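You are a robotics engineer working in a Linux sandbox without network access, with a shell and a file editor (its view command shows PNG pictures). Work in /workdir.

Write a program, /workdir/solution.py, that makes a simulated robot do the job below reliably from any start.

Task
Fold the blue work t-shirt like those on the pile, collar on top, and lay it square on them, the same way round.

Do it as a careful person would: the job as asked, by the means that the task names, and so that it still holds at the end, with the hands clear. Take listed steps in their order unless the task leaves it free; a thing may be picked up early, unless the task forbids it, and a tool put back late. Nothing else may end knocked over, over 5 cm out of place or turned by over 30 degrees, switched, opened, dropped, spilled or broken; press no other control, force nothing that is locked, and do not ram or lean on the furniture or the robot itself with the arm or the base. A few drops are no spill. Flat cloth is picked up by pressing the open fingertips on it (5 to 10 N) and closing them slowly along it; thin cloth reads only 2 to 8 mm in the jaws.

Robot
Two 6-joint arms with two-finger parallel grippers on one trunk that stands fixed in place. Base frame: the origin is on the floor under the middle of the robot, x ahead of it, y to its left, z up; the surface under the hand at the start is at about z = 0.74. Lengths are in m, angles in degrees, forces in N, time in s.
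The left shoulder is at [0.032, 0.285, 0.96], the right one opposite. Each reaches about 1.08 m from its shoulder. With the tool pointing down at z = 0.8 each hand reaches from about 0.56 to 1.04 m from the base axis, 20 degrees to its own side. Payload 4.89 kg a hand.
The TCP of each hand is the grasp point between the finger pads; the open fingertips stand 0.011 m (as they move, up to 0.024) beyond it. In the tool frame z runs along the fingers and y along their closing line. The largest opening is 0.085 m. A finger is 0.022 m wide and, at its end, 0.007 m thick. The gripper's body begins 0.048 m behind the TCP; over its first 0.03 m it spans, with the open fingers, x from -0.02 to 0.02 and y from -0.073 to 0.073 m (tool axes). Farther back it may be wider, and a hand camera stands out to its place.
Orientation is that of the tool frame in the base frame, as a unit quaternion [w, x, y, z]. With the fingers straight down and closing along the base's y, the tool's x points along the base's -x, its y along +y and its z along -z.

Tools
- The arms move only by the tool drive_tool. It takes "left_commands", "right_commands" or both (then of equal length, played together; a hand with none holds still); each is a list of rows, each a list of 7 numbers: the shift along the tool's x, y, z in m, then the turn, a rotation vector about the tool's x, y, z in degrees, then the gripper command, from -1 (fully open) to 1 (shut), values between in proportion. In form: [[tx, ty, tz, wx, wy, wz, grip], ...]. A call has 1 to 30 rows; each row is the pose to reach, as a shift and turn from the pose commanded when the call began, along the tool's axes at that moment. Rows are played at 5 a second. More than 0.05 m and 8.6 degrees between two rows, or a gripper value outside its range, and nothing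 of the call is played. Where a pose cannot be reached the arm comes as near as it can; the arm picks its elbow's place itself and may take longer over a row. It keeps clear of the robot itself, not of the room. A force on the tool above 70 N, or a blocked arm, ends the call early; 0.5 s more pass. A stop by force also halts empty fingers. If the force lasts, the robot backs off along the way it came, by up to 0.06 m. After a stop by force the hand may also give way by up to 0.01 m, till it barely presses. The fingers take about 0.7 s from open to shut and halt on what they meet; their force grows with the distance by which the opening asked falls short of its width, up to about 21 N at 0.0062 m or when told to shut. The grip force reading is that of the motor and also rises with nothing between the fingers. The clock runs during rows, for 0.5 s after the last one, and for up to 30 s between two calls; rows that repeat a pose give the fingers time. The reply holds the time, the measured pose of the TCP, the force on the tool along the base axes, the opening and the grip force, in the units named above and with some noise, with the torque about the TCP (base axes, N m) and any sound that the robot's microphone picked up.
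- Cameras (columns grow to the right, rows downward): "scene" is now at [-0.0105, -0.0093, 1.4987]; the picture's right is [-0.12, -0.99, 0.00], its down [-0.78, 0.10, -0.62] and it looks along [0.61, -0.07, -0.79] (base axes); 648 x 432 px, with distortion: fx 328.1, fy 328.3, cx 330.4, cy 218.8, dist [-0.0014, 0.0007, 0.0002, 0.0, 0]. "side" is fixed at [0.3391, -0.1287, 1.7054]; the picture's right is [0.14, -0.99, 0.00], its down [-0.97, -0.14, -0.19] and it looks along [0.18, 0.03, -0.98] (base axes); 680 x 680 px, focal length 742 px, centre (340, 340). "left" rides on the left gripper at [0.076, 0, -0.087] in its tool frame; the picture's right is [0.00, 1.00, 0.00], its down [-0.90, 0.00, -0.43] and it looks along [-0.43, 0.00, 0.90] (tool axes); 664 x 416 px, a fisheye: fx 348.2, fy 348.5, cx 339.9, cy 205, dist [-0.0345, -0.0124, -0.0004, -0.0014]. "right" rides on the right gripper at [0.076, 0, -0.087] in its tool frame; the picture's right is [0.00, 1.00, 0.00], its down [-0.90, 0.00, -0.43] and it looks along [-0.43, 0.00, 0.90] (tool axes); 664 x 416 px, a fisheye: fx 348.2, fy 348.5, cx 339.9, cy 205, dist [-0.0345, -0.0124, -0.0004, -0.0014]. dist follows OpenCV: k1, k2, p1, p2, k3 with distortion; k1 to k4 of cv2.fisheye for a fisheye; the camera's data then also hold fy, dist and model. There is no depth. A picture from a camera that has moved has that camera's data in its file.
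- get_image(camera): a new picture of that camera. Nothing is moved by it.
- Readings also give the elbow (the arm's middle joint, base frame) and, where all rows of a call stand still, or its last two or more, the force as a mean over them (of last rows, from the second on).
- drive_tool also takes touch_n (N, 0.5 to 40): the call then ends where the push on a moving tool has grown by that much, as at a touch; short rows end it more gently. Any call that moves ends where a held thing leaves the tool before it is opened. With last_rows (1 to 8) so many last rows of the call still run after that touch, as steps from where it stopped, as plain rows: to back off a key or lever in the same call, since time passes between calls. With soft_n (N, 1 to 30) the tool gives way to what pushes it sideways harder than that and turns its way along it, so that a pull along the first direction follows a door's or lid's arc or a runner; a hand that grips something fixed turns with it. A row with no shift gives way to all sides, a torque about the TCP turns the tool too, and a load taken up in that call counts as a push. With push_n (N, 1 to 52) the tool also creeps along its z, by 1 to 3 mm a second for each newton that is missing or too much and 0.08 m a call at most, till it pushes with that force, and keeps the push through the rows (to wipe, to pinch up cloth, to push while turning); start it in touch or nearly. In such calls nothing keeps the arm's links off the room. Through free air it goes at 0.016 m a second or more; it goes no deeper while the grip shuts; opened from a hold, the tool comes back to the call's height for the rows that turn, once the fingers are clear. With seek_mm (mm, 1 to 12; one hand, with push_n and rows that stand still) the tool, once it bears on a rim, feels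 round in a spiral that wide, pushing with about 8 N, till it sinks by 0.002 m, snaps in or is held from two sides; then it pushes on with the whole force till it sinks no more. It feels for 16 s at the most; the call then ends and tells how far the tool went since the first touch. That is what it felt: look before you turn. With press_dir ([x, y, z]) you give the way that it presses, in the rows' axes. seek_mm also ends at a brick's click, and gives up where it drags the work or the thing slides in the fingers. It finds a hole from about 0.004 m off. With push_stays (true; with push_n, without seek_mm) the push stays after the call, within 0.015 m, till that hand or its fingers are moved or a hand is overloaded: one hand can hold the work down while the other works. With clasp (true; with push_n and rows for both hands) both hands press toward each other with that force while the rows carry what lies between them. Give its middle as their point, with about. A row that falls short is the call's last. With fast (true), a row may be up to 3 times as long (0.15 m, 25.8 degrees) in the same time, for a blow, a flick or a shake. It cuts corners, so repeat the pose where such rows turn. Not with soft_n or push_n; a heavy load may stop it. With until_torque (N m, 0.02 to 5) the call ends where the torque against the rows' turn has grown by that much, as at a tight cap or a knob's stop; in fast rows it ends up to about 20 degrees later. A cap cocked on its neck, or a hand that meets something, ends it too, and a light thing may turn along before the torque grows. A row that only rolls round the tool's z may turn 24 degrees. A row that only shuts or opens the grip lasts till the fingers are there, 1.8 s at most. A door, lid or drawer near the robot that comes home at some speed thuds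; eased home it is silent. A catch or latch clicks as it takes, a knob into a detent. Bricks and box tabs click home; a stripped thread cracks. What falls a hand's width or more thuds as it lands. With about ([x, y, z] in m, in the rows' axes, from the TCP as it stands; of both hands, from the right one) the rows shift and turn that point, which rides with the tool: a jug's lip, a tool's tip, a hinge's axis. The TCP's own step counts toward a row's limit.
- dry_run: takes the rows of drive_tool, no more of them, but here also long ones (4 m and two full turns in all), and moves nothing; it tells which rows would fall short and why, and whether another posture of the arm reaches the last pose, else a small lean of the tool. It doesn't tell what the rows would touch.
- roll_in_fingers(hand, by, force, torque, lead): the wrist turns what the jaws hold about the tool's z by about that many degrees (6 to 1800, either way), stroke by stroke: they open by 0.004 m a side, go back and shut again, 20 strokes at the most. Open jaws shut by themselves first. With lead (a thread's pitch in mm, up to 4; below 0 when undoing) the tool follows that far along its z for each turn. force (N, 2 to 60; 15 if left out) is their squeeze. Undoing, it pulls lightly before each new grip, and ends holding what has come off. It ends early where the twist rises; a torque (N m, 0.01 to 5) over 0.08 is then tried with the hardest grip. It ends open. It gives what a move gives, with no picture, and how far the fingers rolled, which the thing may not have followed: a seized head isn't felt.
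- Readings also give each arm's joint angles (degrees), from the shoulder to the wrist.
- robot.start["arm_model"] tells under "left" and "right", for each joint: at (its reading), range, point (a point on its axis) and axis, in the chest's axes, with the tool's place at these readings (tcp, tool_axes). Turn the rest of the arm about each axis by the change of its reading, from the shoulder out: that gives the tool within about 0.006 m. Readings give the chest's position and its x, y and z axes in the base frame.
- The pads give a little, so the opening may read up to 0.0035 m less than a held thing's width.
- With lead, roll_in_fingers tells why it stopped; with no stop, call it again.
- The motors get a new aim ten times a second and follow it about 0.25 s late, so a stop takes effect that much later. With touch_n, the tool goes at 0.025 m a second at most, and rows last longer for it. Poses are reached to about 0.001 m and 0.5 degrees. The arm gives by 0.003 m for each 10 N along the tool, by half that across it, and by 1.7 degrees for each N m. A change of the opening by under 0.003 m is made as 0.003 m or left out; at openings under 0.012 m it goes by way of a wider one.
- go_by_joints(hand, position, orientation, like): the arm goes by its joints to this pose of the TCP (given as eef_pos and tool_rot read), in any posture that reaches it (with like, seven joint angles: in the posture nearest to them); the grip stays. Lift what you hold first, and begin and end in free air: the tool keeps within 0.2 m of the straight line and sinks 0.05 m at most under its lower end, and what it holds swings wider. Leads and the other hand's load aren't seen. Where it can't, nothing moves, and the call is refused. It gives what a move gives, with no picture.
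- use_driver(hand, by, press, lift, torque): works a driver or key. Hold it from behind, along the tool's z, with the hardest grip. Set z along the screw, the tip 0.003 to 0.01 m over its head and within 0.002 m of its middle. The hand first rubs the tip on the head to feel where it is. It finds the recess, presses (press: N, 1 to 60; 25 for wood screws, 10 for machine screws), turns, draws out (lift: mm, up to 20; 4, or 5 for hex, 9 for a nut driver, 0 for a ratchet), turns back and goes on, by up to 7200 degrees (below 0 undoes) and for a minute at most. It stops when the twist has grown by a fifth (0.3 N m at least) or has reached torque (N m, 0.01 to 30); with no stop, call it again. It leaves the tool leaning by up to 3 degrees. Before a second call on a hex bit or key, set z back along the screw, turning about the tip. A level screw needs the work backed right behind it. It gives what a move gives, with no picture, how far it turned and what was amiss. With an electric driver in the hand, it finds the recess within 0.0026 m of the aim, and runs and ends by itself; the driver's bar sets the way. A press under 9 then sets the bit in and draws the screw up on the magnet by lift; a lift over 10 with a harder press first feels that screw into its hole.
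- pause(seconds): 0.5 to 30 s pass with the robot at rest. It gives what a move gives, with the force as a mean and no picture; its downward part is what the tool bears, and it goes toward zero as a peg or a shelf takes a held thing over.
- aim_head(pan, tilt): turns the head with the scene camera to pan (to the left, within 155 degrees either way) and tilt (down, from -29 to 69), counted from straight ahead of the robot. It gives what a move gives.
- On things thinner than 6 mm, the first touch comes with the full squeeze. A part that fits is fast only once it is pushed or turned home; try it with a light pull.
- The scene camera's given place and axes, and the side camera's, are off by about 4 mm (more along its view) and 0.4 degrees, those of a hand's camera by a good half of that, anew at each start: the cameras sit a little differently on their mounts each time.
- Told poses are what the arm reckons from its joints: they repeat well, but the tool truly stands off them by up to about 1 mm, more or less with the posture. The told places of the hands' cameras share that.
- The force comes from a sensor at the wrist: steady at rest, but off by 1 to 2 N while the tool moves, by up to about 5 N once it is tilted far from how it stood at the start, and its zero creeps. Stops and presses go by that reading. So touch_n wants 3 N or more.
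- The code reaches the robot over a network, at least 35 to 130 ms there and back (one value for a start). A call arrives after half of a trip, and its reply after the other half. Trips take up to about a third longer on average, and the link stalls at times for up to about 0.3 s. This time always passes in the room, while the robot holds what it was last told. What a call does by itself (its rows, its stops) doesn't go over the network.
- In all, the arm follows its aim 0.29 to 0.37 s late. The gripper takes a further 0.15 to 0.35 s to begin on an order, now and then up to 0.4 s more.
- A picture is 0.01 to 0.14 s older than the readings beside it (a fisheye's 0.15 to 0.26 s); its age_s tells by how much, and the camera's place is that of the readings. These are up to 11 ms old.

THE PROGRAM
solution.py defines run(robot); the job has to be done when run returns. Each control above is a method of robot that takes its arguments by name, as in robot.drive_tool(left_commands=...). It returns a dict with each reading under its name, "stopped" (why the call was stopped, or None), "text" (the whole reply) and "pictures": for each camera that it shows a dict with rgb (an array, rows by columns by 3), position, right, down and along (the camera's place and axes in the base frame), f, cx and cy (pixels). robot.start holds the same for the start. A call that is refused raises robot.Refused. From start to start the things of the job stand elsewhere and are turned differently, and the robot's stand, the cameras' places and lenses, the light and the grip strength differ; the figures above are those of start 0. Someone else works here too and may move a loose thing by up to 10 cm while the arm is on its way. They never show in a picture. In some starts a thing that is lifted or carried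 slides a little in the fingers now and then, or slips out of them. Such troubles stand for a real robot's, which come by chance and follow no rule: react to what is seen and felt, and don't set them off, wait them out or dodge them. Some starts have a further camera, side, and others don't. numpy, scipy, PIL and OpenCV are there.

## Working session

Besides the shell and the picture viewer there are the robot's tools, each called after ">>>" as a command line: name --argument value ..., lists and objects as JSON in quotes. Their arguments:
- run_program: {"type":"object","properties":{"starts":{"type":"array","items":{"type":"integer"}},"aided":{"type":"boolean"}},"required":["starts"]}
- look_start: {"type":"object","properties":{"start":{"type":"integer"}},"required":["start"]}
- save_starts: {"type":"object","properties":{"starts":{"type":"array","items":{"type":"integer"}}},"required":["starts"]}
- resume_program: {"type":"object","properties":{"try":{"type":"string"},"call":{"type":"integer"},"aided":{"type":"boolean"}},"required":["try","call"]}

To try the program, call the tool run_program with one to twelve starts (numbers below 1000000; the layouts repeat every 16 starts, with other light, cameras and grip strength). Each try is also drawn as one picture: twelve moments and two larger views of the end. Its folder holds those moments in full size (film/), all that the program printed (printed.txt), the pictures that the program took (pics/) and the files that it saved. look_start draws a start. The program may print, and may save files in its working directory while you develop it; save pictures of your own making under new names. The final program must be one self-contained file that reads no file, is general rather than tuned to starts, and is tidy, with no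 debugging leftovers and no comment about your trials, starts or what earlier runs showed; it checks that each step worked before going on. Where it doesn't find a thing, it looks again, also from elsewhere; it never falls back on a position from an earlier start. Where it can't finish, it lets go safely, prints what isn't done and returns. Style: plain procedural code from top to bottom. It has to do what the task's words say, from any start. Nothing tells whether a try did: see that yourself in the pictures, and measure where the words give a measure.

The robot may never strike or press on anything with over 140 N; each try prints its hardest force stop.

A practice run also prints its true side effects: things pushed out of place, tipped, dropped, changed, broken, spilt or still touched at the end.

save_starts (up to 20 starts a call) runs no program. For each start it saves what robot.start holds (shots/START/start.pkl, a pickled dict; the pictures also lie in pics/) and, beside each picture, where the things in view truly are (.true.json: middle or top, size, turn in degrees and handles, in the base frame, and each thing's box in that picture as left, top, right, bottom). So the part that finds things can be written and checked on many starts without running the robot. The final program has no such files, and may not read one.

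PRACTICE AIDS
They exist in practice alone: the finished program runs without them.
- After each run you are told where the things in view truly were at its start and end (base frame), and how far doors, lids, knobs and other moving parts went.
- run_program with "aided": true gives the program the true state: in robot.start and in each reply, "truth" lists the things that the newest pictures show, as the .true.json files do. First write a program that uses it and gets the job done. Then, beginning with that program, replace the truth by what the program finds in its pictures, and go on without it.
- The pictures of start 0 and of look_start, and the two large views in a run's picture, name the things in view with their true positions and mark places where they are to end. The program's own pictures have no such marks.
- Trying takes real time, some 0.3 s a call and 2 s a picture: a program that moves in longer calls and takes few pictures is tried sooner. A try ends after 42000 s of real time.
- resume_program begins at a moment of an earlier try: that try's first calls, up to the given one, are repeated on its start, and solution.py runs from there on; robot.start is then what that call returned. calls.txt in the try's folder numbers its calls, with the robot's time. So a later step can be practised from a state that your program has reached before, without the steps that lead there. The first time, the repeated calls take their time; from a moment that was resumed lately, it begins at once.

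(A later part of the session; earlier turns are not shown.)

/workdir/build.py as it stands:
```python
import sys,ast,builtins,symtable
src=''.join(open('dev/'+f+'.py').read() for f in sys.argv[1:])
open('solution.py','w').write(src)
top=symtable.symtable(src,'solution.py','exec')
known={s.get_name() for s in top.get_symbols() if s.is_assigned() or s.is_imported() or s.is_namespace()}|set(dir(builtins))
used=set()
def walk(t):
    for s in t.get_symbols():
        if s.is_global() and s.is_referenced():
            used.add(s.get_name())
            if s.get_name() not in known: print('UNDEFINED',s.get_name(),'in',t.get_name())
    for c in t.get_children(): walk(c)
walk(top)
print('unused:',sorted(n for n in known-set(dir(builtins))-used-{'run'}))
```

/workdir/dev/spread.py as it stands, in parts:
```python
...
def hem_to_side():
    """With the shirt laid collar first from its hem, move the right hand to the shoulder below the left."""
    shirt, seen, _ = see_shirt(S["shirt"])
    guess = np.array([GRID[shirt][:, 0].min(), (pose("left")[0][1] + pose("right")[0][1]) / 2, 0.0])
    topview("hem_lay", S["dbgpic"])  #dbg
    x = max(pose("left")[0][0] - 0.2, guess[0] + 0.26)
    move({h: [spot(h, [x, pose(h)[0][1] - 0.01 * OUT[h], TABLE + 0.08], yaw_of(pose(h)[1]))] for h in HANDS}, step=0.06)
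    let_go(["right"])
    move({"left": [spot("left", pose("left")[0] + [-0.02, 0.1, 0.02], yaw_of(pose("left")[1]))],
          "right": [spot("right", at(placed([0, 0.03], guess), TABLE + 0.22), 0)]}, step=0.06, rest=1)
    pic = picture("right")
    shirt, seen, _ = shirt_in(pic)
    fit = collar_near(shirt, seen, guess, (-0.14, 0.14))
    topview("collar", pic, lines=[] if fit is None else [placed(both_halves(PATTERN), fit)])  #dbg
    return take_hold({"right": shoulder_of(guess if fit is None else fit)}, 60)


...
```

```bash
cd /workdir; cat dev/fold.py
```

```text
# ---------------------------------------------------------------- folding

def fingertips(hand):
    p, R = pose(hand)
    return p + R[:, 2] * fingertip(0.0)


def grip_line():
    """Middle, bearing (from the left hand to the right) and length of the line held, and the tools' yaws against it."""
    left, right = (fingertips(h)[:2] for h in HANDS)
    line = bearing(right - left)
    return (left + right) / 2, line, np.linalg.norm(right - left), {h: wrap(yaw_of(pose(h)[1]) - line) for h in HANDS}


def holding_line(middle, height, line, span, twists, floor=TABLE):
    """Poses that hold a line of cloth of this span level at a height."""
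    tips = {h: at(middle - OUT[h] * heading(line) * span / 2, height) for h in HANDS}
    return carrying(tips, {h: line + twists[h] for h in HANDS}, floor)


def set_free():
    """Open the fingers and rise from the cloth."""
    poses = {h: pose(h) for h in HANDS}
    play({h: [(p + UP * up, R, 0.03) for up in (0.0, 0.01, 0.04)] for h, (p, R) in poses.items()})


def strip_x():
    return max(S["bench"]["front"] + FOLDED_WIDTH / 2 + 0.025, 0.61)


def fold_near_side(fit, corner, tip):
    """Draw the shirt nearer by its sleeve and hem corner and fold them over onto the back; returns the strip's fit."""
    if not take_hold({"right": (tip, heading(fit[2] - 90), 0.03), "left": (corner, heading(fit[2] - 135), 0.03)}):
        return None
    yaws = {h: yaw_of(pose(h)[1]) for h in HANDS}
    toward, outward = heading(fit[2]), leftward(heading(fit[2]))
    pull = max(placed([0, 0.3], fit)[0] - strip_x(), 0.03)
    starts = {h: fingertips(h)[:2] + outward * pull + toward * OUT[h] * 0.006 for h in HANDS}
    if not carry([carrying({h: at(starts[h] - outward * pull * s, TABLE + 0.015) for h in HANDS}, yaws) for s in (0.9, 0.0)], 0.03):
        return None
    fit = np.array([*(fit[:2] + outward * pull), fit[2]])
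    pic = head_picture(at(placed([-0.1, 0.3], fit), TABLE))
    far, toward = edge_line(edge_scan(pic, placed(between([-0.03, 0.08], [-0.03, 0.58], 30), fit), -outward), toward)
    outward = leftward(toward)
    reach = {h: (starts[h] - far) @ outward - S["width"] for h in HANDS}
    note("far fold", far, bearing(toward), "fit", fit, "reach", reach)  #dbg
    topview("pulled", pic, lines=[[far - toward * 0.3, far + toward * 0.3]])  #dbg

    def turning(contact):
        tips = {}
        for h, length in reach.items():
            out = np.clip(contact, -length, length)
            tips[h] = at(starts[h] + outward * (out - length), TABLE + max(0.016, S["apex"] * (length - abs(out))))
        return carrying(tips, yaws)

    if not carry([turning(c) for c in (reach["left"], 0.0, -reach["left"], -reach["right"])], 0.03):
        return None
    watch("near", at(placed([0, 0.3], fit), TABLE))  #dbg
    set_free()
    return np.array([*(far + outward * S["width"] / 2 + toward * ((fit[:2] - far) @ toward)), bearing(toward)])


def inspect_strip(guess):
    """The fit and the length of the shirt with its sides folded in."""
    pics = look_along(guess, {"right": [0, 0.16], "left": [0, 0.62]}, 0.085)
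    topview("strip", pics["right"], other=pics["left"])  #dbg
    toward, outward = heading(guess[2]), leftward(heading(guess[2]))
    edges = {}
    for side in (1, -1):
        edges[side] = np.concatenate([edge_scan(pics[h], placed(between([0.03 * side, a], [0.03 * side, b], 16), guess), side * outward)
                                      for h, a, b in (("right", 0.07, 0.3), ("left", 0.42, 0.6))])
        note("strip side", side, [(round(float((p - guess[:2]) @ toward), 2), round(float((p - guess[:2]) @ outward), 3)) for p in edges[side][::3]])  #dbg
    lines = [edge_line(edges[side], toward) for side in (1, -1)]
    axis = ((lines[0][0] + lines[1][0]) / 2, unit(lines[0][1] + lines[1][1]))
    tops = edge_scan(pics["right"], placed(between([-0.11, 0.1], [0.11, 0.1], 45), guess), -toward)
    if len(tops) < 10:
        raise Trouble("the collar is not in sight")
    fit = np.array([*(axis[0] + axis[1] * np.percentile((tops - axis[0]) @ axis[1], 5)), bearing(axis[1])])
    length = np.linalg.norm(crossing(hem_line(pics["left"], fit, -0.09, 0.09), axis) - fit[:2])
    note("strip", fit, "length", length, "width", (lines[0][0] - lines[1][0]) @ outward)  #dbg
    return fit, length, [np.median((edges[side][:4] - fit[:2]) @ outward) for side in (1, -1)]


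def fold_chest(fit, shoulders):
    """Take the shoulders, draw the strip along as far as the reach asks for and lay the chest over the hem; returns the packet's fit."""
    toward, twist = heading(fit[2]), S["chest twist"]
    targets = {h: (placed([edge - OUT[h] * 0.032, top_edge(0.11)], fit), toward, 0) for h, edge in zip(HANDS, shoulders)}
    if not take_hold(targets, 30, 0.036, twist):
        return None
    start, line, span, twists = grip_line()
    chest = S["length"] - (start - fit[:2]) @ toward
    span += S["pull"]

    def held(along, up):
        return holding_line(start + toward * along, TABLE + up, line, span, twists)

    room = (start + toward * chest)[1] - left_end(S["goal"]) - 0.04
    pulls = [d for d in np.arange(0.02, max(room, 0.03), 0.02) if held(-d, 0.07)]
    enough = [d for d in pulls if held(2 * chest - d + 0.03, 0.02)
              and grasp_turns(waist(np.array([*(start + toward * (chest + S["length"] / 2 - d + 0.04)), fit[2]]), 0.27), 30, S["waist twist"])]
    if not pulls:
        raise Trouble("the shoulders are out of reach")
    pull = enough[0] if enough else pulls[-1]
    up = 0.07 if (start - toward * pull)[1] < left_end(S["pile"]) + 0.02 else 0.025
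    fold = chest - pull + (0.012 if up > 0.05 else 0.0)
    note("chest", start, span, "pull", pull, enough, "room", room)  #dbg
    if S["roll"]:
        over = [(0.05 - pull, up + 0.04), (fold + chest - 0.12, 0.08)]
    else:
        over = [((fold - pull) / 2, 0.9 * chest / 2 + up / 2), (fold, 0.93 * chest), (fold + chest / 2, 0.9 * chest / 2 + 0.01)]
    ways = [(0.0, up), (-pull, up), *over, (fold + chest - 0.04, 0.04), (fold + chest - 0.012, 0.014)]
    if not carry([held(*way) for way in ways[:4]], 0.04):
        return None
    watch("chest", at(start + toward * fold, TABLE + 0.1))  #dbg
    if not carry([held(*way) for way in ways[4:]], 0.035):
        return None
    set_free()
    return np.array([*(start + toward * (fold + S["length"] / 2)), fit[2]])


def inspect_packet(guess):
    """The middle and bearing, the length and the width of the folded shirt on the bench."""
    withdraw(["right"])
    pic = look_along(guess + [0, 0, 180], {"left": [0, 0.09]}, 0.085, 0.38, 0)["left"]
    topview("packet", pic)  #dbg
    shirt = shirt_in(pic)[0]
    if shirt is None:
        raise Trouble("the folded shirt is not in sight")
    axis = heading(guess[2])
    sides = [edge_line(edge_scan(pic, placed(between([0.03 * s, -0.14], [0.03 * s, 0.1], 20), guess), s * leftward(axis), TABLE + 0.008), axis) for s in (1, -1)]
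    middle, axis = (sides[0][0] + sides[1][0]) / 2, unit(sides[0][1] + sides[1][1])
    ends = [edge_scan(pic, placed(between([-0.11, 0.08 * s], [0.11, 0.08 * s], 40), guess), s * axis, TABLE + 0.008) for s in (1, -1)]
    if min(len(e) for e in ends) < 8:
        raise Trouble("the ends of the folded shirt are not in sight")
    collar, fold = np.percentile((ends[0] - middle) @ axis, 92), np.median((ends[1] - middle) @ axis)
    fit = np.array([*(middle + axis * (collar + fold) / 2), bearing(axis)])
    note("packet", fit, guess, "length", collar - fold, "width", (sides[0][0] - sides[1][0]) @ leftward(axis))  #dbg
    return fit, collar - fold


def waist(packet, from_fold, length=None):
    """Targets on the packet's two long edges, so far from its fold."""
    along = from_fold - (length or S["length"]) / 2
    return {h: (placed([OUT[h] * FOLDED_WIDTH / 2, along], packet), -OUT[h] * leftward(heading(packet[2])), 0) for h in HANDS}


def watch_hands(name):  #dbg
    for h in HANDS: save(h + "_" + name, picture(h)["rgb"][..., ::-1])  #dbg


def watch(name, point):  #dbg
    pic = head_picture(point)  #dbg
    save("head_" + name, pic["rgb"][..., ::-1])  #dbg
    if "side" in S["robot"].start["pictures"]: save("side_" + name, S["robot"].get_image(camera="side")["pictures"]["side"]["rgb"][..., ::-1])  #dbg


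# ---------------------------------------------------------------- the pile

def above_pile(fit):
    move({"right": [spot("right", at(pose("right")[0], max(pose("right")[0][2], TABLE + 0.2)), yaw_of(pose("right")[1])),
                    (*spot("right", at(placed([0, -0.17], fit), PILE_TOP + 0.36), fit[2]), 0.085)]}, step=0.08, rest=1)
    return picture("right")


def measure_pile(guess):
    """The pile's middle and the bearing of its collar end, from the right hand's camera above it."""
    fit = np.array(guess, float)
    for attempt in range(3):
        pic = above_pile(fit)
        axis = heading(fit[2])
        try:
            sides = [edge_line(edge_scan(pic, placed(between([0.04 * s, -0.1], [0.04 * s, 0.1]), fit), s * leftward(axis), PILE_TOP - 0.01, 0.24), axis) for s in (1, -1)]
            near = edge_line(edge_scan(pic, placed(between([-0.12, -0.08], [0.12, -0.08], 20), fit), -axis, PILE_TOP - 0.01, 0.24), leftward(axis))
        except Trouble as t:
            note("pile trouble", t)  #dbg
            fit[:2] -= 0.04 * axis
            continue
        axis = unit(sides[0][1] + sides[1][1] - leftward(near[1]))
        corners = [crossing(side, near) for side in sides]
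        found = np.array([*(np.mean(corners, 0) + axis * FOLDED_LENGTH / 2), bearing(axis)])
        width = np.linalg.norm(corners[0] - corners[1])
        note("pile seen", found, width, S.get("piletruth"))  #dbg
        if np.linalg.norm(found[:2] - fit[:2]) < 0.05 and abs(width - FOLDED_WIDTH) < 0.04:
            return found
        fit = found
    raise Trouble("the pile cannot be made out")


def slide_pile(goal, tilt):
    """Push the pile sideways to the goal with both open fingertips against its foot."""
    start = S["pile"]
    side = -np.sign((goal[:2] - start[:2]) @ leftward(heading(start[2])))

    def finger(fit, gap, up):
        R = down(fit[2] - 90 * side, tilt)
        return touching(placed([side * (FOLDED_WIDTH / 2 + 0.011 + gap), 0], fit), R, 0.08, up), R, 0.08

    move({"right": [(at(pose("right")[0], max(pose("right")[0][2], TABLE + 0.2)), pose("right")[1]), finger(start, 0.035, 0.16), finger(start, 0.035, 0.07)]}, step=0.08)
    move({"right": [finger(start, 0.035, 0.006), finger(start, 0.005, 0.006)] + [finger(start + (goal - start) * s, 0, 0.006) for s in (0.25, 0.5, 0.75, 1)]}, step=0.025)
    move({"right": [finger(goal, 0.03, 0.008), finger(goal, 0.04, 0.16)]})
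    S["pile"] = measure_pile(goal)


def draping(pile, span, twists, hang, length):
    """Poses that let the hanging packet down over the near edge of the pile and lay it on."""
    near = -length / 2
    path = [(near - S["touch"], hang + 0.04), (near - S["touch"], hang - 0.005), (near + hang / 2, hang / 2), (near + hang - 0.035, 0.04), (near + hang - 0.002, 0.008)]
    return [holding_line(placed([0, along], pile), PILE_TOP + up, pile[2] - 90, wide, twists, PILE_TOP)
            for (along, up), wide in zip(path, [span + S["pull"]] * 4 + [span])]


def pile_in_reach(pile):
    """The nearest place to the left at which both hands can lay the shirt on the pile without leaning far."""
    for shift in [0.0, *np.arange(0.04, 0.7, 0.03)]:
        for turn in sorted({0.0, *np.clip([5 - pile[2], 22 - pile[2]], 0, 120 * shift)}):
            ways = draping(pile + [-0.12 * shift * (pile[2] > 0), max(shift - 0.02, 0), turn], 0.24, {h: S["waist twist"] for h in HANDS}, 0.25, FOLDED_LENGTH + 0.02)
            if all(ways) and ways[-1]["left"][1][2, 2] < -np.cos(np.radians(S["lean"])):
                return pile + [0, shift, turn]
    raise Trouble("the pile is out of reach")


def lay_on_pile(packet, length, whole):
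    """Pinch the packet through all its layers at both long edges, lift it and lay it on the pile."""
    if not take_hold(waist(packet, whole - length - S["under"], length), 30, S["last pinch"], S["waist twist"]):
        return False
    start, line, span, twists = grip_line()
    back = -heading(packet[2])
    hang = length / 2 - (start - packet[:2]) @ back
    ways = draping(S["pile"], span, twists, hang, length)
    start, goal, turn = start + back * 0.2, placed([0, -length / 2], S["pile"]), S["pile"][2] - 90 - line
    note("waist grip", start, line, span, twists, hang)  #dbg
    rise = [holding_line(start - back * d, TABLE + up, line, span + S["pull"], twists) for d, up in ((0.19, 0.025), (0.03, 0.19), (0.0, hang + 0.08))]
    if not carry(rise + [holding_line(start + (goal - start) * s, TABLE + hang + 0.08, line + turn * s, span + S["pull"], twists) for s in (0.25, 0.5, 0.75)] + ways[:1], 0.035, 3):
        return False
    watch("over", at(S["pile"], 0.9))  #dbg
    watch_hands("over")  #dbg
    if not carry(ways[1:], 0.025):
        return False
    watch("down", at(S["pile"], 0.8))  #dbg
    watch_hands("down")  #dbg
    set_free()
    return True


def run(robot):
    begin(robot)
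    k = VARIANT[which(robot)]
    S.update(lays=0, tried=[], rounds=7, first=HANDS[k % 2], hold=(0.143, 0.2, 0.165)[k % 3], taut=(3.0, 4.0)[k // 2 % 2], drag=0.11, width=0.282, apex=0.9, length=0.366,
             roll=k // 3 % 2, pull=0.008, touch=0.012, lean=50, under=0.035)
    S["last pinch"], S["chest twist"], S["waist twist"] = (0.04, 0.05)[k // 6], (0, 90)[k // 2 % 2], (0, 90)[k % 2]
    note("variant", k, {a: S[a] for a in ("first", "hold", "taut", "roll", "last pinch", "chest twist", "waist twist")})
    try:
        S["shirt"] = survey()
        S["goal"] = pile_in_reach(S["pile"])
        note("pile goal", S["goal"])
        strip = fold_near_side(*spread_out())
        if strip is None:
            raise Trouble("the sides were not folded")
        strip, whole, shoulders = inspect_strip(strip)
        packet = fold_chest(strip, shoulders)
        if packet is None:
            raise Trouble("the chest was not folded")
        packet, length = inspect_packet(packet)
        home = S["pile"] = measure_pile(S["pile"])
        goal = pile_in_reach(home)
        if goal[1] > home[1]:
            slide_pile(goal, 0)
        if not lay_on_pile(packet, length, whole):
            raise Trouble("the shirt was not laid on the pile")
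        withdraw(["left"])
        save("onpile", above_pile(S["pile"])["rgb"][..., ::-1])
        if goal[1] > home[1]:
            slide_pile(home, 25)
        withdraw(HANDS)
        watch("end", at(home, TABLE))
    except Trouble as trouble:
        note("TROUBLE", trouble)
        print(trouble)
        watch("trouble", at(S["shirt"], TABLE))
        withdraw(HANDS)


def which(robot):
    c = robot.start["truth"][0]["centre"]
    L = [(0.54,-0.075),(0.53,0.131),(0.553,0.116),(0.806,0.199),(0.699,0.151),(0.486,0.077),(0.563,0.177),(0.563,-0.425),(0.531,0.072),(0.567,-0.054),(0.629,0.141),(0.591,0.018),(0.705,0.064),(0.548,-0.001),(0.704,-0.127),(0.524,0.122)]
    return int(np.argmin([np.hypot(c[0]-a, c[1]-b) for a, b in L]))

VARIANT = {0: 0, 1: 1, 2: 2, 3: 3, 5: 4, 6: 5, 7: 7, 8: 6, 9: 8, 11: 9, 13: 10, 14: 11, 4: 0, 10: 1, 12: 2, 15: 6}
```

```bash
cd /workdir; sed -i 's/x = max(pose("left")\[0\]\[0\] - 0.2, guess\[0\] + 0.26)/x = max(pose("left")[0][0] - 0.13, guess[0] + 0.3)/' dev/spread.py; grep -n "guess\[0\] + 0.3" dev/spread.py; python3 build.py core shape survey grip spread fold
```

```text
155:    x = max(pose("left")[0][0] - 0.13, guess[0] + 0.3)
unused: ['clearance', 'side_line']
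```

>>> run_program --starts '[0,1,2,3,5,6,7,8,9,11,13,14]' --aided true

```text
start 0: the program ran to its end; ended at 254 s after 145 calls; force stops 0; side effects: none; picture: runs/014_start0/film.png
truly, at the start (base frame, m): blue work t-shirt middle [0.54, -0.075, 0.781], its own corners (two of the hem, then the upper outer ends) [[0.399, -0.052, 0.742], [0.538, -0.056, 0.741], [0.467, -0.164, 0.743], [0.46, -0.007, 0.741]], the middle of its top edge [0.68, -0.062, 0.749], 13% lying open; folded blue work t-shirt middle [0.542, -0.512, 0.769], turned -89.0 degrees; folded blue work t-shirt middle [0.559, -0.508, 0.749], turned -92.0 degrees
truly, at the end (base frame, m): blue work t-shirt middle [0.792, -0.031, 0.748], its own corners (two of the hem, then the upper outer ends) [[0.536, 0.203, 0.759], [0.869, 0.335, 0.744], [0.69, -0.053, 0.745], [0.64, -0.205, 0.761]], the middle of its top edge [0.932, -0.32, 0.762], 56% lying open; folded blue work t-shirt middle [0.542, -0.512, 0.769], turned -89.0 degrees; folded blue work t-shirt middle [0.559, -0.508, 0.749], turned -92.0 degrees
the shirt could not be spread out

start 1: the program ran to its end; ended at 217 s after 128 calls; force stops 0; side effects: none; picture: runs/014_start1/film.png
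truly, at the start (base frame, m): blue work t-shirt middle [0.53, 0.131, 0.781], its own corners (two of the hem, then the upper outer ends) [[0.387, 0.139, 0.742], [0.525, 0.149, 0.741], [0.466, 0.035, 0.743], [0.443, 0.19, 0.741]], the middle of its top edge [0.667, 0.158, 0.749], 13% lying open; folded blue work t-shirt middle [0.465, -0.241, 0.769], turned -71.0 degrees; folded blue work t-shirt middle [0.476, -0.235, 0.749], turned -74.0 degrees
truly, at the end (base frame, m): blue work t-shirt middle [0.54, -0.056, 0.79], its own corners (two of the hem, then the upper outer ends) [[0.554, 0.171, 0.754], [0.613, -0.014, 0.768], [0.466, -0.081, 0.832], [0.51, 0.138, 0.746]], the middle of its top edge [0.509, -0.095, 0.786], 17% lying open; folded blue work t-shirt middle [0.465, -0.241, 0.769], turned -71.0 degrees; folded blue work t-shirt middle [0.476, -0.235, 0.749], turned -74.0 degrees
the shirt could not be spread out

start 2: the program ran to its end; ended at 222 s after 138 calls; force stops 0; side effects: none; picture: runs/014_start2/film.png
truly, at the start (base frame, m): blue work t-shirt middle [0.553, 0.116, 0.781], its own corners (two of the hem, then the upper outer ends) [[0.413, 0.092, 0.742], [0.545, 0.132, 0.741], [0.512, 0.008, 0.743], [0.456, 0.154, 0.741]], the middle of its top edge [0.682, 0.172, 0.749], 13% lying open; folded blue work t-shirt middle [0.532, -0.461, 0.769], turned -87.0 degrees; folded blue work t-shirt middle [0.548, -0.454, 0.749], turned -90.0 degrees
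truly, at the end (base frame, m): blue work t-shirt middle [0.653, 0.081, 0.748], its own corners (two of the hem, then the upper outer ends) [[0.636, 0.438, 0.751], [0.676, 0.435, 0.754], [0.639, -0.071, 0.749], [0.707, -0.106, 0.763]], the middle of its top edge [0.615, -0.219, 0.742], 47% lying open; folded blue work t-shirt middle [0.532, -0.461, 0.769], turned -87.0 degrees; folded blue work t-shirt middle [0.548, -0.454, 0.749], turned -90.0 degrees
the chest was not folded

start 3: the program ran to its end; ended at 239 s after 135 calls; force stops 0; side effects: none; picture: runs/014_start3/film.png
truly, at the start (base frame, m): blue work t-shirt middle [0.806, 0.199, 0.781], its own corners (two of the hem, then the upper outer ends) [[0.672, 0.247, 0.742], [0.807, 0.218, 0.741], [0.718, 0.125, 0.743], [0.74, 0.28, 0.741]], the middle of its top edge [0.946, 0.186, 0.749], 13% lying open
truly, at the end (base frame, m): blue work t-shirt middle [0.978, 0.173, 0.753], its own corners (two of the hem, then the upper outer ends) [[1.01, 0.327, 0.751], [1.083, 0.315, 0.741], [1.02, -0.178, 0.745], [0.79, 0.207, 0.743]], the middle of its top edge [0.779, 0.021, 0.742], 47% lying open; folded blue work t-shirt middle [0.772, -0.385, 0.769], turned -92.0 degrees
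the shirt could not be spread out

start 5: the program ran to its end; ended at 241 s after 146 calls; force stops 0; side effects: none; picture: runs/014_start5/film.png
truly, at the start (base frame, m): blue work t-shirt middle [0.486, 0.077, 0.781], its own corners (two of the hem, then the upper outer ends) [[0.345, 0.098, 0.742], [0.483, 0.095, 0.741], [0.414, -0.013, 0.743], [0.405, 0.144, 0.741]], the middle of its top edge [0.626, 0.091, 0.749], 13% lying open; folded blue work t-shirt middle [0.538, -0.479, 0.769], turned -95.0 degrees; folded blue work t-shirt middle [0.554, -0.482, 0.749], turned -98.0 degrees
truly, at the end (base frame, m): blue work t-shirt middle [0.686, -0.005, 0.749], its own corners (two of the hem, then the upper outer ends) [[0.75, 0.382, 0.759], [0.442, 0.278, 0.742], [0.457, -0.247, 0.748], [0.653, -0.087, 0.745]], the middle of its top edge [0.757, -0.232, 0.763], 60% lying open; folded blue work t-shirt middle [0.538, -0.479, 0.769], turned -95.0 degrees; folded blue work t-shirt middle [0.554, -0.482, 0.749], turned -98.0 degrees
the shirt could not be spread out

start 6: the program ran to its end; ended at 219 s after 140 calls; force stops 1, the hardest at 101 N; side effects: none; picture: runs/014_start6/film.png
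truly, at the start (base frame, m): blue work t-shirt middle [0.563, 0.177, 0.781], its own corners (two of the hem, then the upper outer ends) [[0.423, 0.207, 0.742], [0.561, 0.195, 0.741], [0.485, 0.092, 0.743], [0.486, 0.249, 0.741]], the middle of its top edge [0.703, 0.182, 0.749], 13% lying open; folded blue work t-shirt middle [0.538, -0.295, 0.769], turned -103.0 degrees; folded blue work t-shirt middle [0.553, -0.291, 0.749], turned -105.0 degrees
truly, at the end (base frame, m): blue work t-shirt middle [0.785, 0.296, 0.748], its own corners (two of the hem, then the upper outer ends) [[0.479, 0.073, 0.742], [0.489, 0.527, 0.742], [0.867, 0.622, 0.748], [0.833, -0.026, 0.755]], the middle of its top edge [0.856, 0.296, 0.746], 68% lying open; folded blue work t-shirt middle [0.538, -0.295, 0.769], turned -103.0 degrees; folded blue work t-shirt middle [0.553, -0.291, 0.749], turned -105.0 degrees
the shirt could not be spread out

start 7: the program ran to its end; ended at 225 s after 135 calls; force stops 0; side effects: none; picture: runs/014_start7/film.png
truly, at the start (base frame, m): blue work t-shirt middle [0.563, -0.425, 0.781], its own corners (two of the hem, then the upper outer ends) [[0.421, -0.411, 0.742], [0.559, -0.407, 0.741], [0.495, -0.518, 0.743], [0.478, -0.362, 0.741]], the middle of its top edge [0.701, -0.404, 0.749], 13% lying open; folded blue work t-shirt middle [0.562, -0.878, 0.769], turned -107.0 degrees; folded blue work t-shirt middle [0.576, -0.87, 0.749], turned -110.0 degrees
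truly, at the end (base frame, m): blue work t-shirt middle [0.654, -0.007, 0.751], its own corners (two of the hem, then the upper outer ends) [[0.602, 0.296, 0.749], [0.765, 0.286, 0.743], [0.684, -0.186, 0.746], [0.705, -0.135, 0.767]], the middle of its top edge [0.594, -0.296, 0.742], 43% lying open
the chest was not folded

start 8: the program ran to its end; ended at 225 s after 139 calls; force stops 0; side effects: none; picture: runs/014_start8/film.png
truly, at the start (base frame, m): blue work t-shirt middle [0.531, 0.072, 0.781], its own corners (two of the hem, then the upper outer ends) [[0.391, 0.048, 0.742], [0.523, 0.089, 0.741], [0.491, -0.036, 0.743], [0.433, 0.11, 0.741]], the middle of its top edge [0.66, 0.129, 0.749], 13% lying open
truly, at the end (base frame, m): blue work t-shirt middle [0.754, 0.067, 0.756], its own corners (two of the hem, then the upper outer ends) [[0.71, -0.101, 0.742], [0.419, 0.08, 0.742], [0.769, 0.283, 0.741], [0.752, -0.037, 0.75]], the middle of its top edge [0.785, 0.217, 0.753], 40% lying open; folded blue work t-shirt middle [0.42, -0.468, 0.769], turned -83.0 degrees; folded blue work t-shirt middle [0.434, -0.455, 0.749], turned -86.0 degrees
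the shirt could not be spread out

start 9: the program ran to its end; ended at 259 s after 160 calls; force stops 0; side effects: none; picture: runs/014_start9/film.png
truly, at the start (base frame, m): blue work t-shirt middle [0.567, -0.054, 0.781], its own corners (two of the hem, then the upper outer ends) [[0.425, -0.042, 0.742], [0.563, -0.036, 0.741], [0.501, -0.148, 0.743], [0.482, 0.007, 0.741]], the middle of its top edge [0.706, -0.03, 0.749], 13% lying open; folded blue work t-shirt middle [0.607, -0.564, 0.769], turned -104.0 degrees; folded blue work t-shirt middle [0.622, -0.558, 0.749], turned -107.0 degrees
truly, at the end (base frame, m): blue work t-shirt middle [0.766, -0.003, 0.748], its own corners (two of the hem, then the upper outer ends) [[0.644, 0.317, 0.746], [0.462, -0.054, 0.747], [0.806, -0.249, 0.76], [0.638, 0.21, 0.748]], the middle of its top edge [0.712, -0.151, 0.746], 52% lying open; folded blue work t-shirt middle [0.607, -0.564, 0.769], turned -104.0 degrees; folded blue work t-shirt middle [0.622, -0.558, 0.749], turned -107.0 degrees
the shirt could not be spread out

start 11: the program ran to its end; ended at 211 s after 139 calls; force stops 0; side effects: none; picture: runs/014_start11/film.png
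truly, at the start (base frame, m): blue work t-shirt middle [0.591, 0.018, 0.781], its own corners (two of the hem, then the upper outer ends) [[0.451, -0.006, 0.742], [0.583, 0.035, 0.741], [0.551, -0.09, 0.743], [0.493, 0.056, 0.741]], the middle of its top edge [0.72, 0.076, 0.749], 13% lying open; folded blue work t-shirt middle [0.626, -0.464, 0.769], turned -73.0 degrees; folded blue work t-shirt middle [0.638, -0.456, 0.749], turned -75.0 degrees
truly, at the end (base frame, m): blue work t-shirt middle [0.728, 0.074, 0.748], its own corners (two of the hem, then the upper outer ends) [[0.822, 0.35, 0.744], [0.829, -0.089, 0.746], [0.555, -0.212, 0.759], [0.559, 0.284, 0.75]], the middle of its top edge [0.446, 0.073, 0.742], 66% lying open; folded blue work t-shirt middle [0.626, -0.464, 0.769], turned -73.0 degrees; folded blue work t-shirt middle [0.638, -0.456, 0.749], turned -75.0 degrees
the shirt could not be spread out

start 13: the program ran to its end; ended at 260 s after 154 calls; force stops 0; side effects: none; picture: runs/014_start13/film.png
truly, at the start (base frame, m): blue work t-shirt middle [0.548, -0.001, 0.781], its own corners (two of the hem, then the upper outer ends) [[0.407, 0.019, 0.742], [0.545, 0.017, 0.741], [0.477, -0.092, 0.743], [0.466, 0.065, 0.741]], the middle of its top edge [0.688, 0.015, 0.749], 13% lying open; folded blue work t-shirt middle [0.592, -0.432, 0.769], turned -77.0 degrees
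truly, at the end (base frame, m): blue work t-shirt middle [0.803, 0.158, 0.751], its own corners (two of the hem, then the upper outer ends) [[0.536, -0.088, 0.745], [0.484, 0.348, 0.747], [0.843, 0.378, 0.767], [0.885, -0.144, 0.741]], the middle of its top edge [0.886, 0.203, 0.746], 63% lying open; folded blue work t-shirt middle [0.592, -0.432, 0.769], turned -77.0 degrees; folded blue work t-shirt middle [0.604, -0.42, 0.749], turned -79.0 degrees
the shirt could not be spread out

start 14: the program ran to its end; ended at 201 s after 123 calls; force stops 0; side effects: none; picture: runs/014_start14/film.png
truly, at the start (base frame, m): blue work t-shirt middle [0.704, -0.127, 0.781], its own corners (two of the hem, then the upper outer ends) [[0.561, -0.127, 0.742], [0.698, -0.11, 0.741], [0.645, -0.227, 0.743], [0.614, -0.073, 0.741]], the middle of its top edge [0.84, -0.094, 0.749], 13% lying open; folded blue work t-shirt middle [0.727, -0.581, 0.769], turned -73.0 degrees; folded blue work t-shirt middle [0.739, -0.572, 0.749], turned -76.0 degrees
truly, at the end (base frame, m): blue work t-shirt middle [0.779, 0.036, 0.75], its own corners (two of the hem, then the upper outer ends) [[0.824, 0.24, 0.749], [0.672, 0.279, 0.742], [0.47, -0.081, 0.741], [0.794, -0.113, 0.746]], the middle of its top edge [0.788, -0.249, 0.742], 57% lying open
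the shirt could not be spread out
```

```bash
cd /workdir; for k in 0 1 2 3 5 6 7 8 9 11 13 14; do echo "== $k: $(ls runs/014_start$k | grep '^d' | sed 's/d0*//; s/.png//' | tr '\n' ' ')"; done; cat laid.py
```

```text
== 0: 1_tip 2_hem_lay 3_collar 4_nocollar 5_tip 6_tip 7_hem_lay 8_collar 9_tip 10_head_trouble 11_side_trouble 
== 1: 1_tip 2_blunt 3_hem_lay 4_collar 5_nocollar 6_head_trouble 7_side_trouble 
== 2: 1_blunt 2_hem_lay 3_collar 4_blunt 5_blunt 6_hem_lay 7_collar 8_flat 9_pulled 10_head_near 11_side_near 12_strip 13_head_trouble 14_side_trouble 
== 3: 1_tip 2_blunt 3_hem_lay 4_collar 5_nocollar 6_tip 7_tip 8_tip 9_head_trouble 10_side_trouble 
== 5: 1_tip 2_hem_lay 3_collar 4_nocollar 5_tip 6_tip 7_hem_lay 8_collar 9_tip 10_head_trouble 11_side_trouble 
== 6: 1_tip 2_blunt 3_hem_lay 4_collar 5_nocollar 6_tip 7_tip 8_blunt 9_head_trouble 10_side_trouble 
== 7: 1_tip 2_blunt 3_hem_lay 4_collar 5_rough 6_front 7_flat 8_pulled 9_head_near 10_side_near 11_strip 12_head_trouble 13_side_trouble 
== 8: 1_tip 2_hem_lay 3_collar 4_blunt 5_hem_lay 6_collar 7_tip 8_blunt 9_hem_lay 10_collar 11_head_trouble 12_side_trouble 
== 9: 1_tip 2_hem_lay 3_collar 4_blunt 5_hem_lay 6_collar 7_nocollar 8_blunt 9_tip 10_head_trouble 11_side_trouble 
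== 11: 1_blunt 2_hem_lay 3_collar 4_tip 5_tip 6_blunt 7_hem_lay 8_collar 9_head_trouble 10_side_trouble 
== 13: 1_tip 2_hem_lay 3_collar 4_blunt 5_hem_lay 6_collar 7_tip 8_tip 9_blunt 10_head_trouble 11_side_trouble 
== 14: 1_tip 2_tip 3_tip 4_blunt 5_hem_lay 6_collar 7_rough 8_front 9_head_trouble 10_side_trouble 
import sys,glob,cv2,numpy as np,os
run=sys.argv[1]; ks=sys.argv[2:]
rows=[]
for k in ks:
    ims=[]
    for f in sorted(glob.glob(f'runs/{run}_start{k}/d*.png'))[:6]:
        im=cv2.imread(f)[30:380,110:520]; im=cv2.resize(im,None,fx=0.8,fy=0.8,interpolation=cv2.INTER_AREA)
        im=np.clip(im.astype(float)*1.35,0,255).astype('u1')
        cv2.putText(im,k+' '+os.path.basename(f)[:-4],(5,18),0,0.6,(0,0,255),2); ims.append(im)
    while len(ims)<6: ims.append(ims[0]*0)
    rows.append(np.hstack(ims))
cv2.imwrite('v/m0.png',np.vstack(rows))
```

```bash
cd /workdir; for k in 0 1 2 3 5 6; do echo "== $k"; grep -E "^(variant|hanging|near end|collar|side|TROUBLE|far fold|strip |no grasp|tips)" runs/014_start$k/log.txt | cut -c1-190; done
```

```text
== 0
variant 0 {'first': 'left', 'hold': 0.143, 'taut': 3.0, 'roll': 0, 'last pinch': 0.04, 'chest twist': 0, 'waist twist': 0}
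tips [(-139, 65), (-118, 27), (-157, 33), (175, 81), (156, 72), (-86, 16), (-67, 27), (-9, 90), (1, 118), (-46, 12), (132, 23), (-23, 27), (111, 15), (88, 29), (63, 48), (19, 21), (7, -42)]
hanging 0.72 0 0.0
hanging 0.36 0 0.695
near end [0.454, -0.022] [0.533, 0.274] [0.549, -0.225] blunt False off -0.076 left
hanging 0.612 0 0.46
collar [0.496, 0.117, -16.5] error 5.86 guess [0.472, 0.001, 0.0]
hanging 0.584 231 0.624
collar [0.721, -0.293, 100.0] error 5.853 guess [0.725, -0.28, 90.0]
tips [(-106, 100), (-175, 75), (-145, 26), (-132, 7), (-125, 6), (-160, 19), (-111, 7), (-117, 1), (-100, 2), (-92, 4), (-174, 4), (-81, 6), (-71, 8), (108, 65), (117, 13), (124, 5), (51, 69
hanging 0.764 0 0.0
hanging 0.384 0 0.745
near end [0.466, 0.197] [0.47, 0.211] [0.565, -0.232] blunt False off 0.118 left
hanging 0.424 0 0.677
near end [0.457, 0.219] [0.454, 0.234] [0.499, -0.256] blunt False off 0.171 right
hanging 0.66 228 0.459
collar [0.448, -0.04, 13.0] error 3.903 guess [0.472, 0.0, 0.0]
hanging 0.74 0 0.0
hanging 0.484 0 0.725
near end [0.547, 0.211] [0.548, 0.229] [0.635, -0.227] blunt False off 0.139 left
TROUBLE the shirt could not be spread out
== 1
variant 1 {'first': 'right', 'hold': 0.2, 'taut': 3.0, 'roll': 0, 'last pinch': 0.04, 'chest twist': 0, 'waist twist': 90}
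tips [(-135, 63), (-115, 27), (180, 79), (-152, 27), (162, 65), (-84, 17), (-61, 26), (-3, 86), (137, 22), (5, 112), (-38, 9), (120, 8), (93, 26), (67, 40), (22, 19), (8, -26)]
hanging 0.732 0 0.0
hanging 0.412 0 0.71
near end [0.445, 0.371] [0.553, 0.566] [0.442, 0.359] blunt False off -0.018 right
hanging 0.544 123 0.572
near end [0.482, 0.293] [0.533, 0.466] [0.501, 0.087] blunt True off -0.025 left
hanging 0.588 0 0.372
collar [0.445, 0.24, 6.0] error 5.175 guess [0.445, 0.222, 0.0]
hanging 0.376 0 0.63
collar [0.757, 0.078, 78.0] error 4.631 guess [0.725, 0.012, 90.0]
no grasp {'right': (array([0.7     , 0.614125]), array([ 0.70710678, -0.70710678]), 0.045)}
tips [(-153, 65), (-83, 66), (-129, 7), (-124, 3), (-110, 13), (-143, 4), (-99, 15), (-162, 7), (-93, 4), (-77, 19), (-176, 9), (165, 7), (115, 53), (153, 8), (-45, 8), (142, 6), (134, 6), (
hanging 0.696 0 0.0
hanging 0.704 0 0.0
hanging 0.704 0 0.0
TROUBLE the shirt could not be spread out
== 2
variant 2 {'first': 'left', 'hold': 0.165, 'taut': 4.0, 'roll': 0, 'last pinch': 0.04, 'chest twist': 90, 'waist twist': 0}
tips [(-123, 64), (-167, 79), (-143, 28), (173, 66), (-78, 17), (-48, 27), (151, 23), (9, 82), (-27, 16), (19, 103), (104, 30), (73, 33), (42, 24), (19, -12)]
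hanging 0.744 0 0.0
hanging 0.5 231 0.716
near end [0.475, 0.247] [0.477, 0.263] [0.582, -0.051] blunt True off 0.12 left
hanging 0.612 0 0.334
collar [0.464, 0.084, -27.0] error 5.482 guess [0.421, 0.0, 0.0]
hanging 0.732 0 0.0
hanging 0.308 3 0.694
near end [0.463, -0.085] [0.558, 0.275] [0.466, -0.18] blunt True off -0.202 left
hanging 0.536 0 0.508
near end [0.457, 0.041] [0.475, 0.267] [0.472, -0.202] blunt True off 0.016 right
hanging 0.644 187 0.489
collar [0.433, -0.045, 11.0] error 3.769 guess [0.43, 0.016, 0.0]
hanging 0.56 0 0.671
collar [0.717, -0.238, 85.0] error 2.319 guess [0.725, -0.254, 90.0]
side [0.717, -0.238, 88.921] faults [0.039, 0.028, -0.004] face False
far fold [0.769, 0.092] 88.603 fit [0.604, -0.235, 88.921] reach {'left': np.float64(0.10095076157466731), 'right': np.float64(0.23115821250344365)}
strip side 1 [(0.07, 0.104), (0.12, 0.103), (0.16, 0.103), (0.21, 0.105), (0.25, 0.105), (0.46, 0.114), (0.49, 0.118), (0.53, 0.12), (0.56, 0.12), (0.6, 0.12)]
strip side -1 [(0.07, -0.133), (0.12, -0.139), (0.16, -0.14), (0.21, -0.14), (0.25, -0.137), (0.48, -0.134), (0.52, -0.134), (0.55, -0.134), (0.59, -0.131)]
strip [0.642, -0.232, 90.218] length 0.676 width 0.247
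TROUBLE the chest was not folded
== 3
variant 3 {'first': 'right', 'hold': 0.143, 'taut': 4.0, 'roll': 1, 'last pinch': 0.04, 'chest twist': 90, 'waist twist': 90}
tips [(-149, 67), (165, 84), (-165, 27), (-102, 15), (-84, 29), (146, 66), (-19, 80), (-11, 111), (-56, 10), (-39, 14), (122, 28), (105, 13), (7, 16), (81, 23), (-7, -9), (54, 42)]
hanging 0.736 0 0.0
hanging 0.444 0 0.704
near end [0.721, 0.195] [0.851, 0.412] [0.723, 0.183] blunt False off -0.002 right
hanging 0.536 116 0.559
near end [0.742, 0.004] [0.846, 0.382] [0.742, -0.068] blunt True off -0.121 left
hanging 0.632 0 0.478
collar [0.67, 0.151, -0.5] error 4.612 guess [0.67, 0.089, 0.0]
hanging 0.416 0 0.727
collar [0.911, -0.138, 78.5] error 5.018 guess [0.905, -0.175, 90.0]
no grasp {'right': (array([0.7612, 0.5128]), array([ 0.70710678, -0.70710678]), 0.045)}
tips [(-151, 69), (-119, 9), (-114, 2), (-104, 11), (-75, 39), (-98, 8), (-164, 3), (-91, 4), (-86, 7), (-179, 9), (110, 93), (161, 9), (135, 8), (127, 8), (75, 100), (121, 8), (-25, 0), (-2
hanging 0.644 0 0.0
hanging 0.448 0 0.661
near end [0.687, 0.25] [0.688, 0.27] [0.832, -0.031] blunt False off 0.074 right
hanging 0.524 219 0.638
near end [0.721, 0.299] [0.724, 0.318] [0.848, 0.013] blunt False off 0.132 right
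hanging 0.436 0 0.655
near end [0.722, 0.234] [0.725, 0.265] [0.848, -0.032] blunt False off 0.063 left
TROUBLE the shirt could not be spread out
== 5
variant 4 {'first': 'left', 'hold': 0.2, 'taut': 3.0, 'roll': 1, 'last pinch': 0.04, 'chest twist': 0, 'waist twist': 0}
tips [(-139, 63), (-156, 32), (174, 81), (157, 69), (-96, 19), (-69, 28), (-8, 82), (1, 117), (133, 24), (113, 11), (90, 28), (59, 41), (6, -21)]
hanging 0.632 50 0.0
hanging 0.324 0 0.565
near end [0.465, 0.048] [0.478, 0.071] [0.488, -0.105] blunt False off 0.003 left
hanging 0.58 179 0.433
collar [0.468, -0.064, 14.5] error 5.245 guess [0.46, 0.0, 0.0]
hanging 0.672 0 0.588
collar [0.716, -0.263, 99.5] error 5.758 guess [0.725, -0.261, 90.0]
tips [(-113, 106), (-128, 12), (169, 80), (-120, 7), (-142, 4), (-99, 11), (-105, 4), (-156, 0), (-169, 9), (-88, 9), (-80, 3), (100, 40), (131, 5), (125, 9), (121, 10), (115, 11), (108, 6),
hanging 0.76 0 0.0
hanging 0.424 0 0.747
near end [0.496, 0.269] [0.501, 0.286] [0.578, -0.194] blunt False off 0.135 left
hanging 0.416 0 0.678
near end [0.452, 0.282] [0.451, 0.321] [0.461, -0.179] blunt False off 0.182 right
hanging 0.628 0 0.458
collar [0.387, 0.036, 4.0] error 4.733 guess [0.403, 0.0, 0.0]
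hanging 0.728 0 0.0
hanging 0.392 0 0.674
near end [0.442, 0.259] [0.445, 0.276] [0.461, -0.227] blunt False off 0.161 left
TROUBLE the shirt could not be spread out
== 6
variant 5 {'first': 'right', 'hold': 0.165, 'taut': 3.0, 'roll': 1, 'last pinch': 0.04, 'chest twist': 0, 'waist twist': 90}
tips [(-143, 62), (172, 84), (-163, 28), (-98, 19), (154, 70), (-76, 26), (-64, 21), (-12, 81), (-2, 112), (-49, 10), (133, 20), (110, 8), (83, 31), (60, 43), (17, 20), (1, -19)]
hanging 0.72 0 0.0
hanging 0.396 0 0.69
near end [0.442, 0.304] [0.578, 0.541] [0.439, 0.295] blunt False off -0.01 right
hanging 0.528 0 0.557
near end [0.487, 0.206] [0.528, 0.471] [0.496, 0.036] blunt True off -0.04 left
hanging 0.6 0 0.465
collar [0.416, 0.241, -3.5] error 5.297 guess [0.421, 0.199, 0.0]
hanging 0.492 85 0.643
collar [0.753, -0.056, 87.5] error 4.42 guess [0.725, -0.053, 90.0]
no grasp {'right': (array([0.5455, 0.6185]), array([ 0.70710678, -0.70710678]), 0.045)}
tips [(-93, 70), (-70, 81), (-118, 9), (-112, 4), (-104, 11), (-83, -1), (116, 82), (-76, -6), (139, 8), (132, 8), (73, 98), (126, 6), (122, 8), (106, 20), (-4, 6), (8, 7), (95, 0), (85, 4),
hanging 0.648 0 0.0
hanging 0.456 0 0.657
near end [0.485, 0.064] [0.521, 0.511] [0.489, 0.051] blunt False off -0.232 right
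hanging 0.392 29 0.757
near end [0.437, 0.45] [0.435, 0.491] [0.56, 0.103] blunt False off 0.103 left
hanging 0.512 0 0.648
near end [0.476, 0.42] [0.476, 0.457] [0.501, 0.068] blunt True off 0.127 right
TROUBLE the shirt could not be spread out
```

```bash
cd /workdir; cat > laid2.py <<'E'
import sys,glob,cv2,numpy as np,os
run=sys.argv[1]; ks=sys.argv[2:]
ims=[]
for k in ks:
    row=[]
    for f in sorted(glob.glob(f'runs/{run}_start{k}/d*.png')):
        if 'head_' in f or 'side_' in f or 'left_' in f or 'right_' in f or 'onpile' in f: continue
        im=cv2.imread(f)[30:350,130:520]
        im=np.clip(im.astype(float)*1.35,0,255).astype('u1')
        cv2.putText(im,k+' '+os.path.basename(f)[:-4],(5,18),0,0.6,(0,0,255),2); row.append(im)
    while len(row)%5: row.append(row[0]*0)
    ims+=row
cv2.imwrite('v/m0.png',np.vstack([np.hstack(ims[i:i+5]) for i in range(0,len(ims),5)]))
E
python3 laid2.py 014 0 2
```

```text
(no output)
```

View /workdir/v/m0.png

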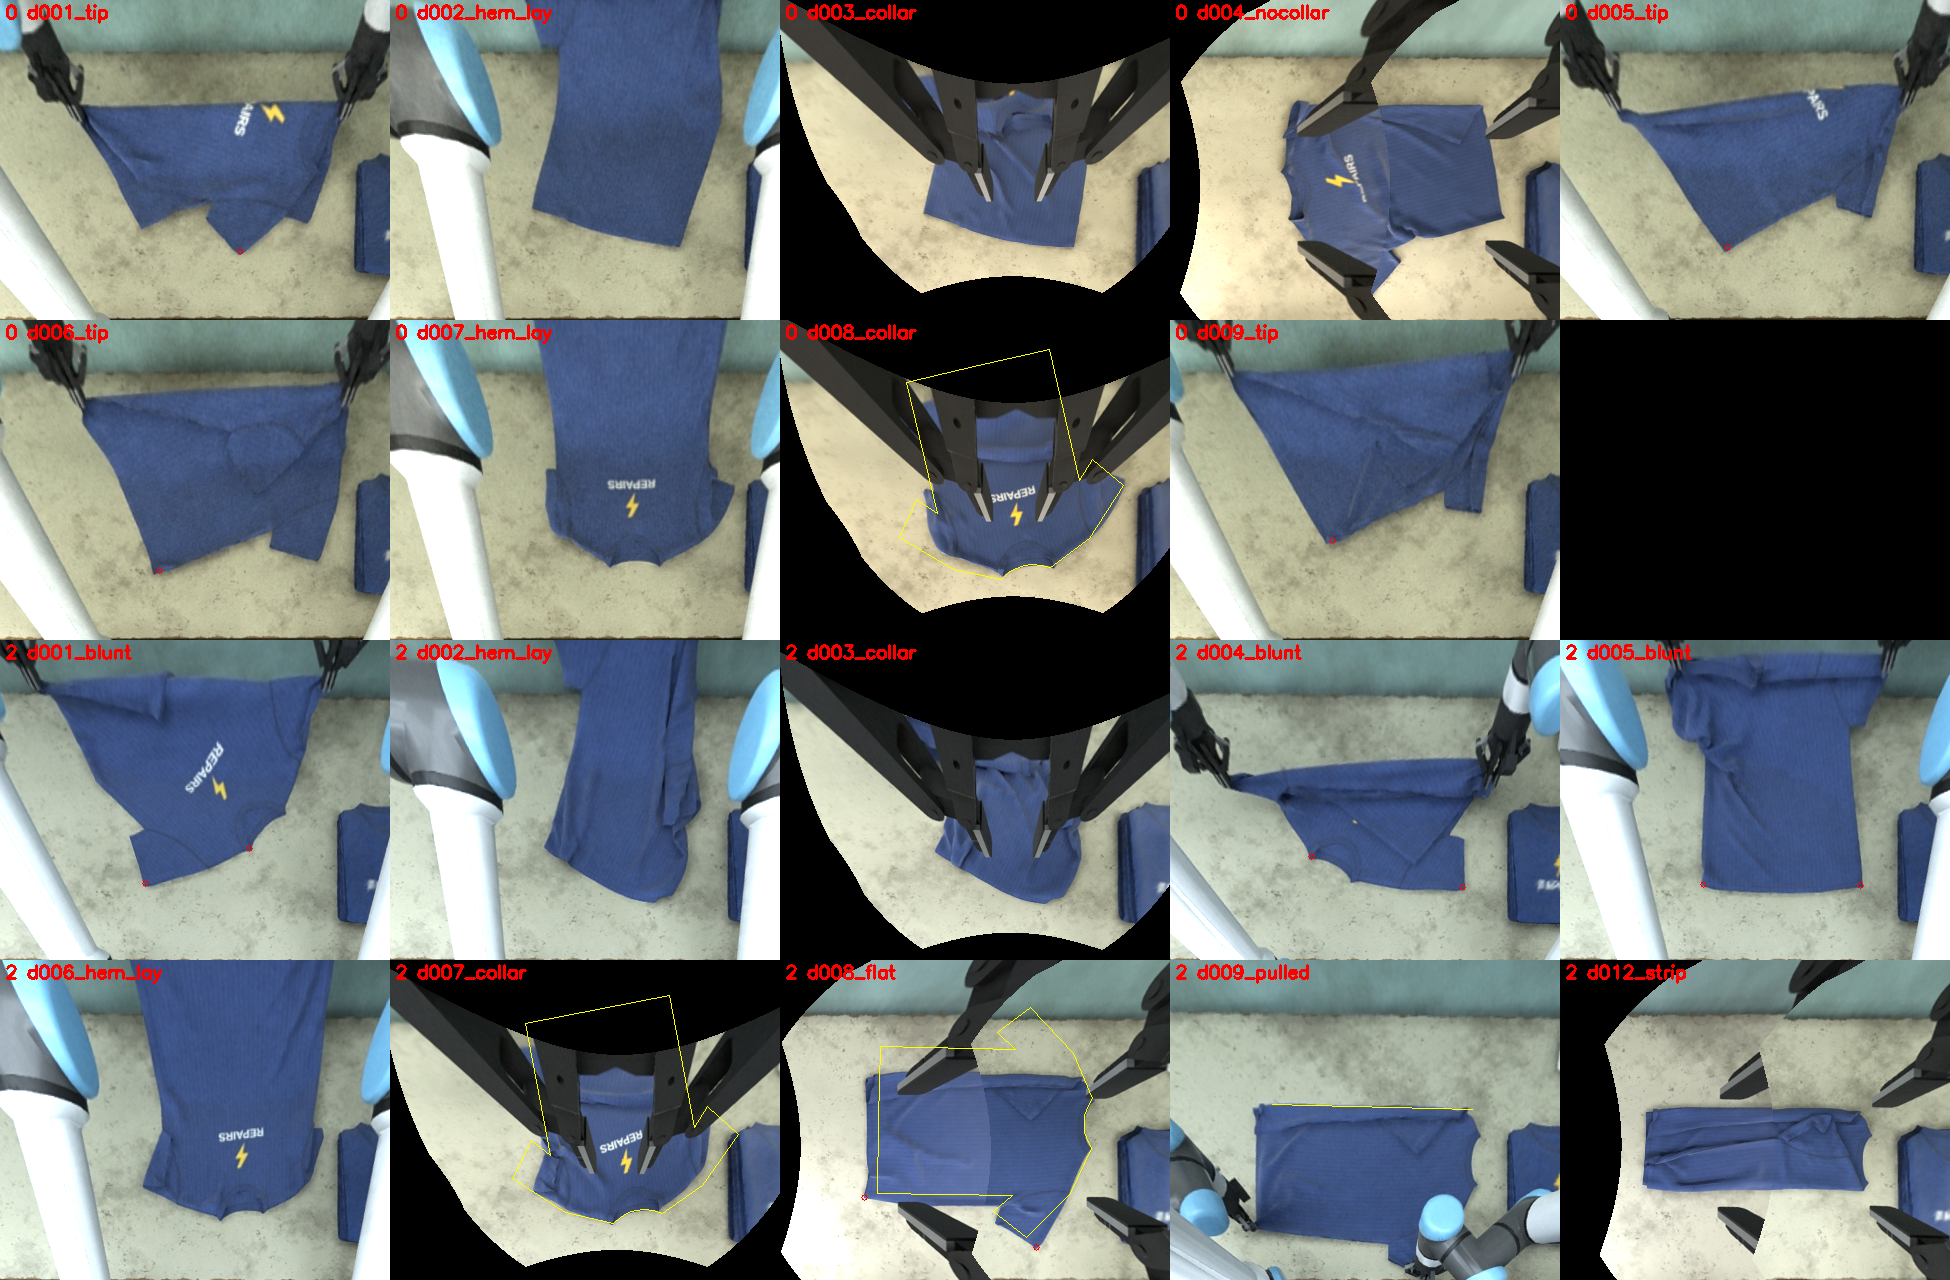

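```bash
cd /workdir; python3 laid2.py 014 1 3 7
```

```text
(no output)
```

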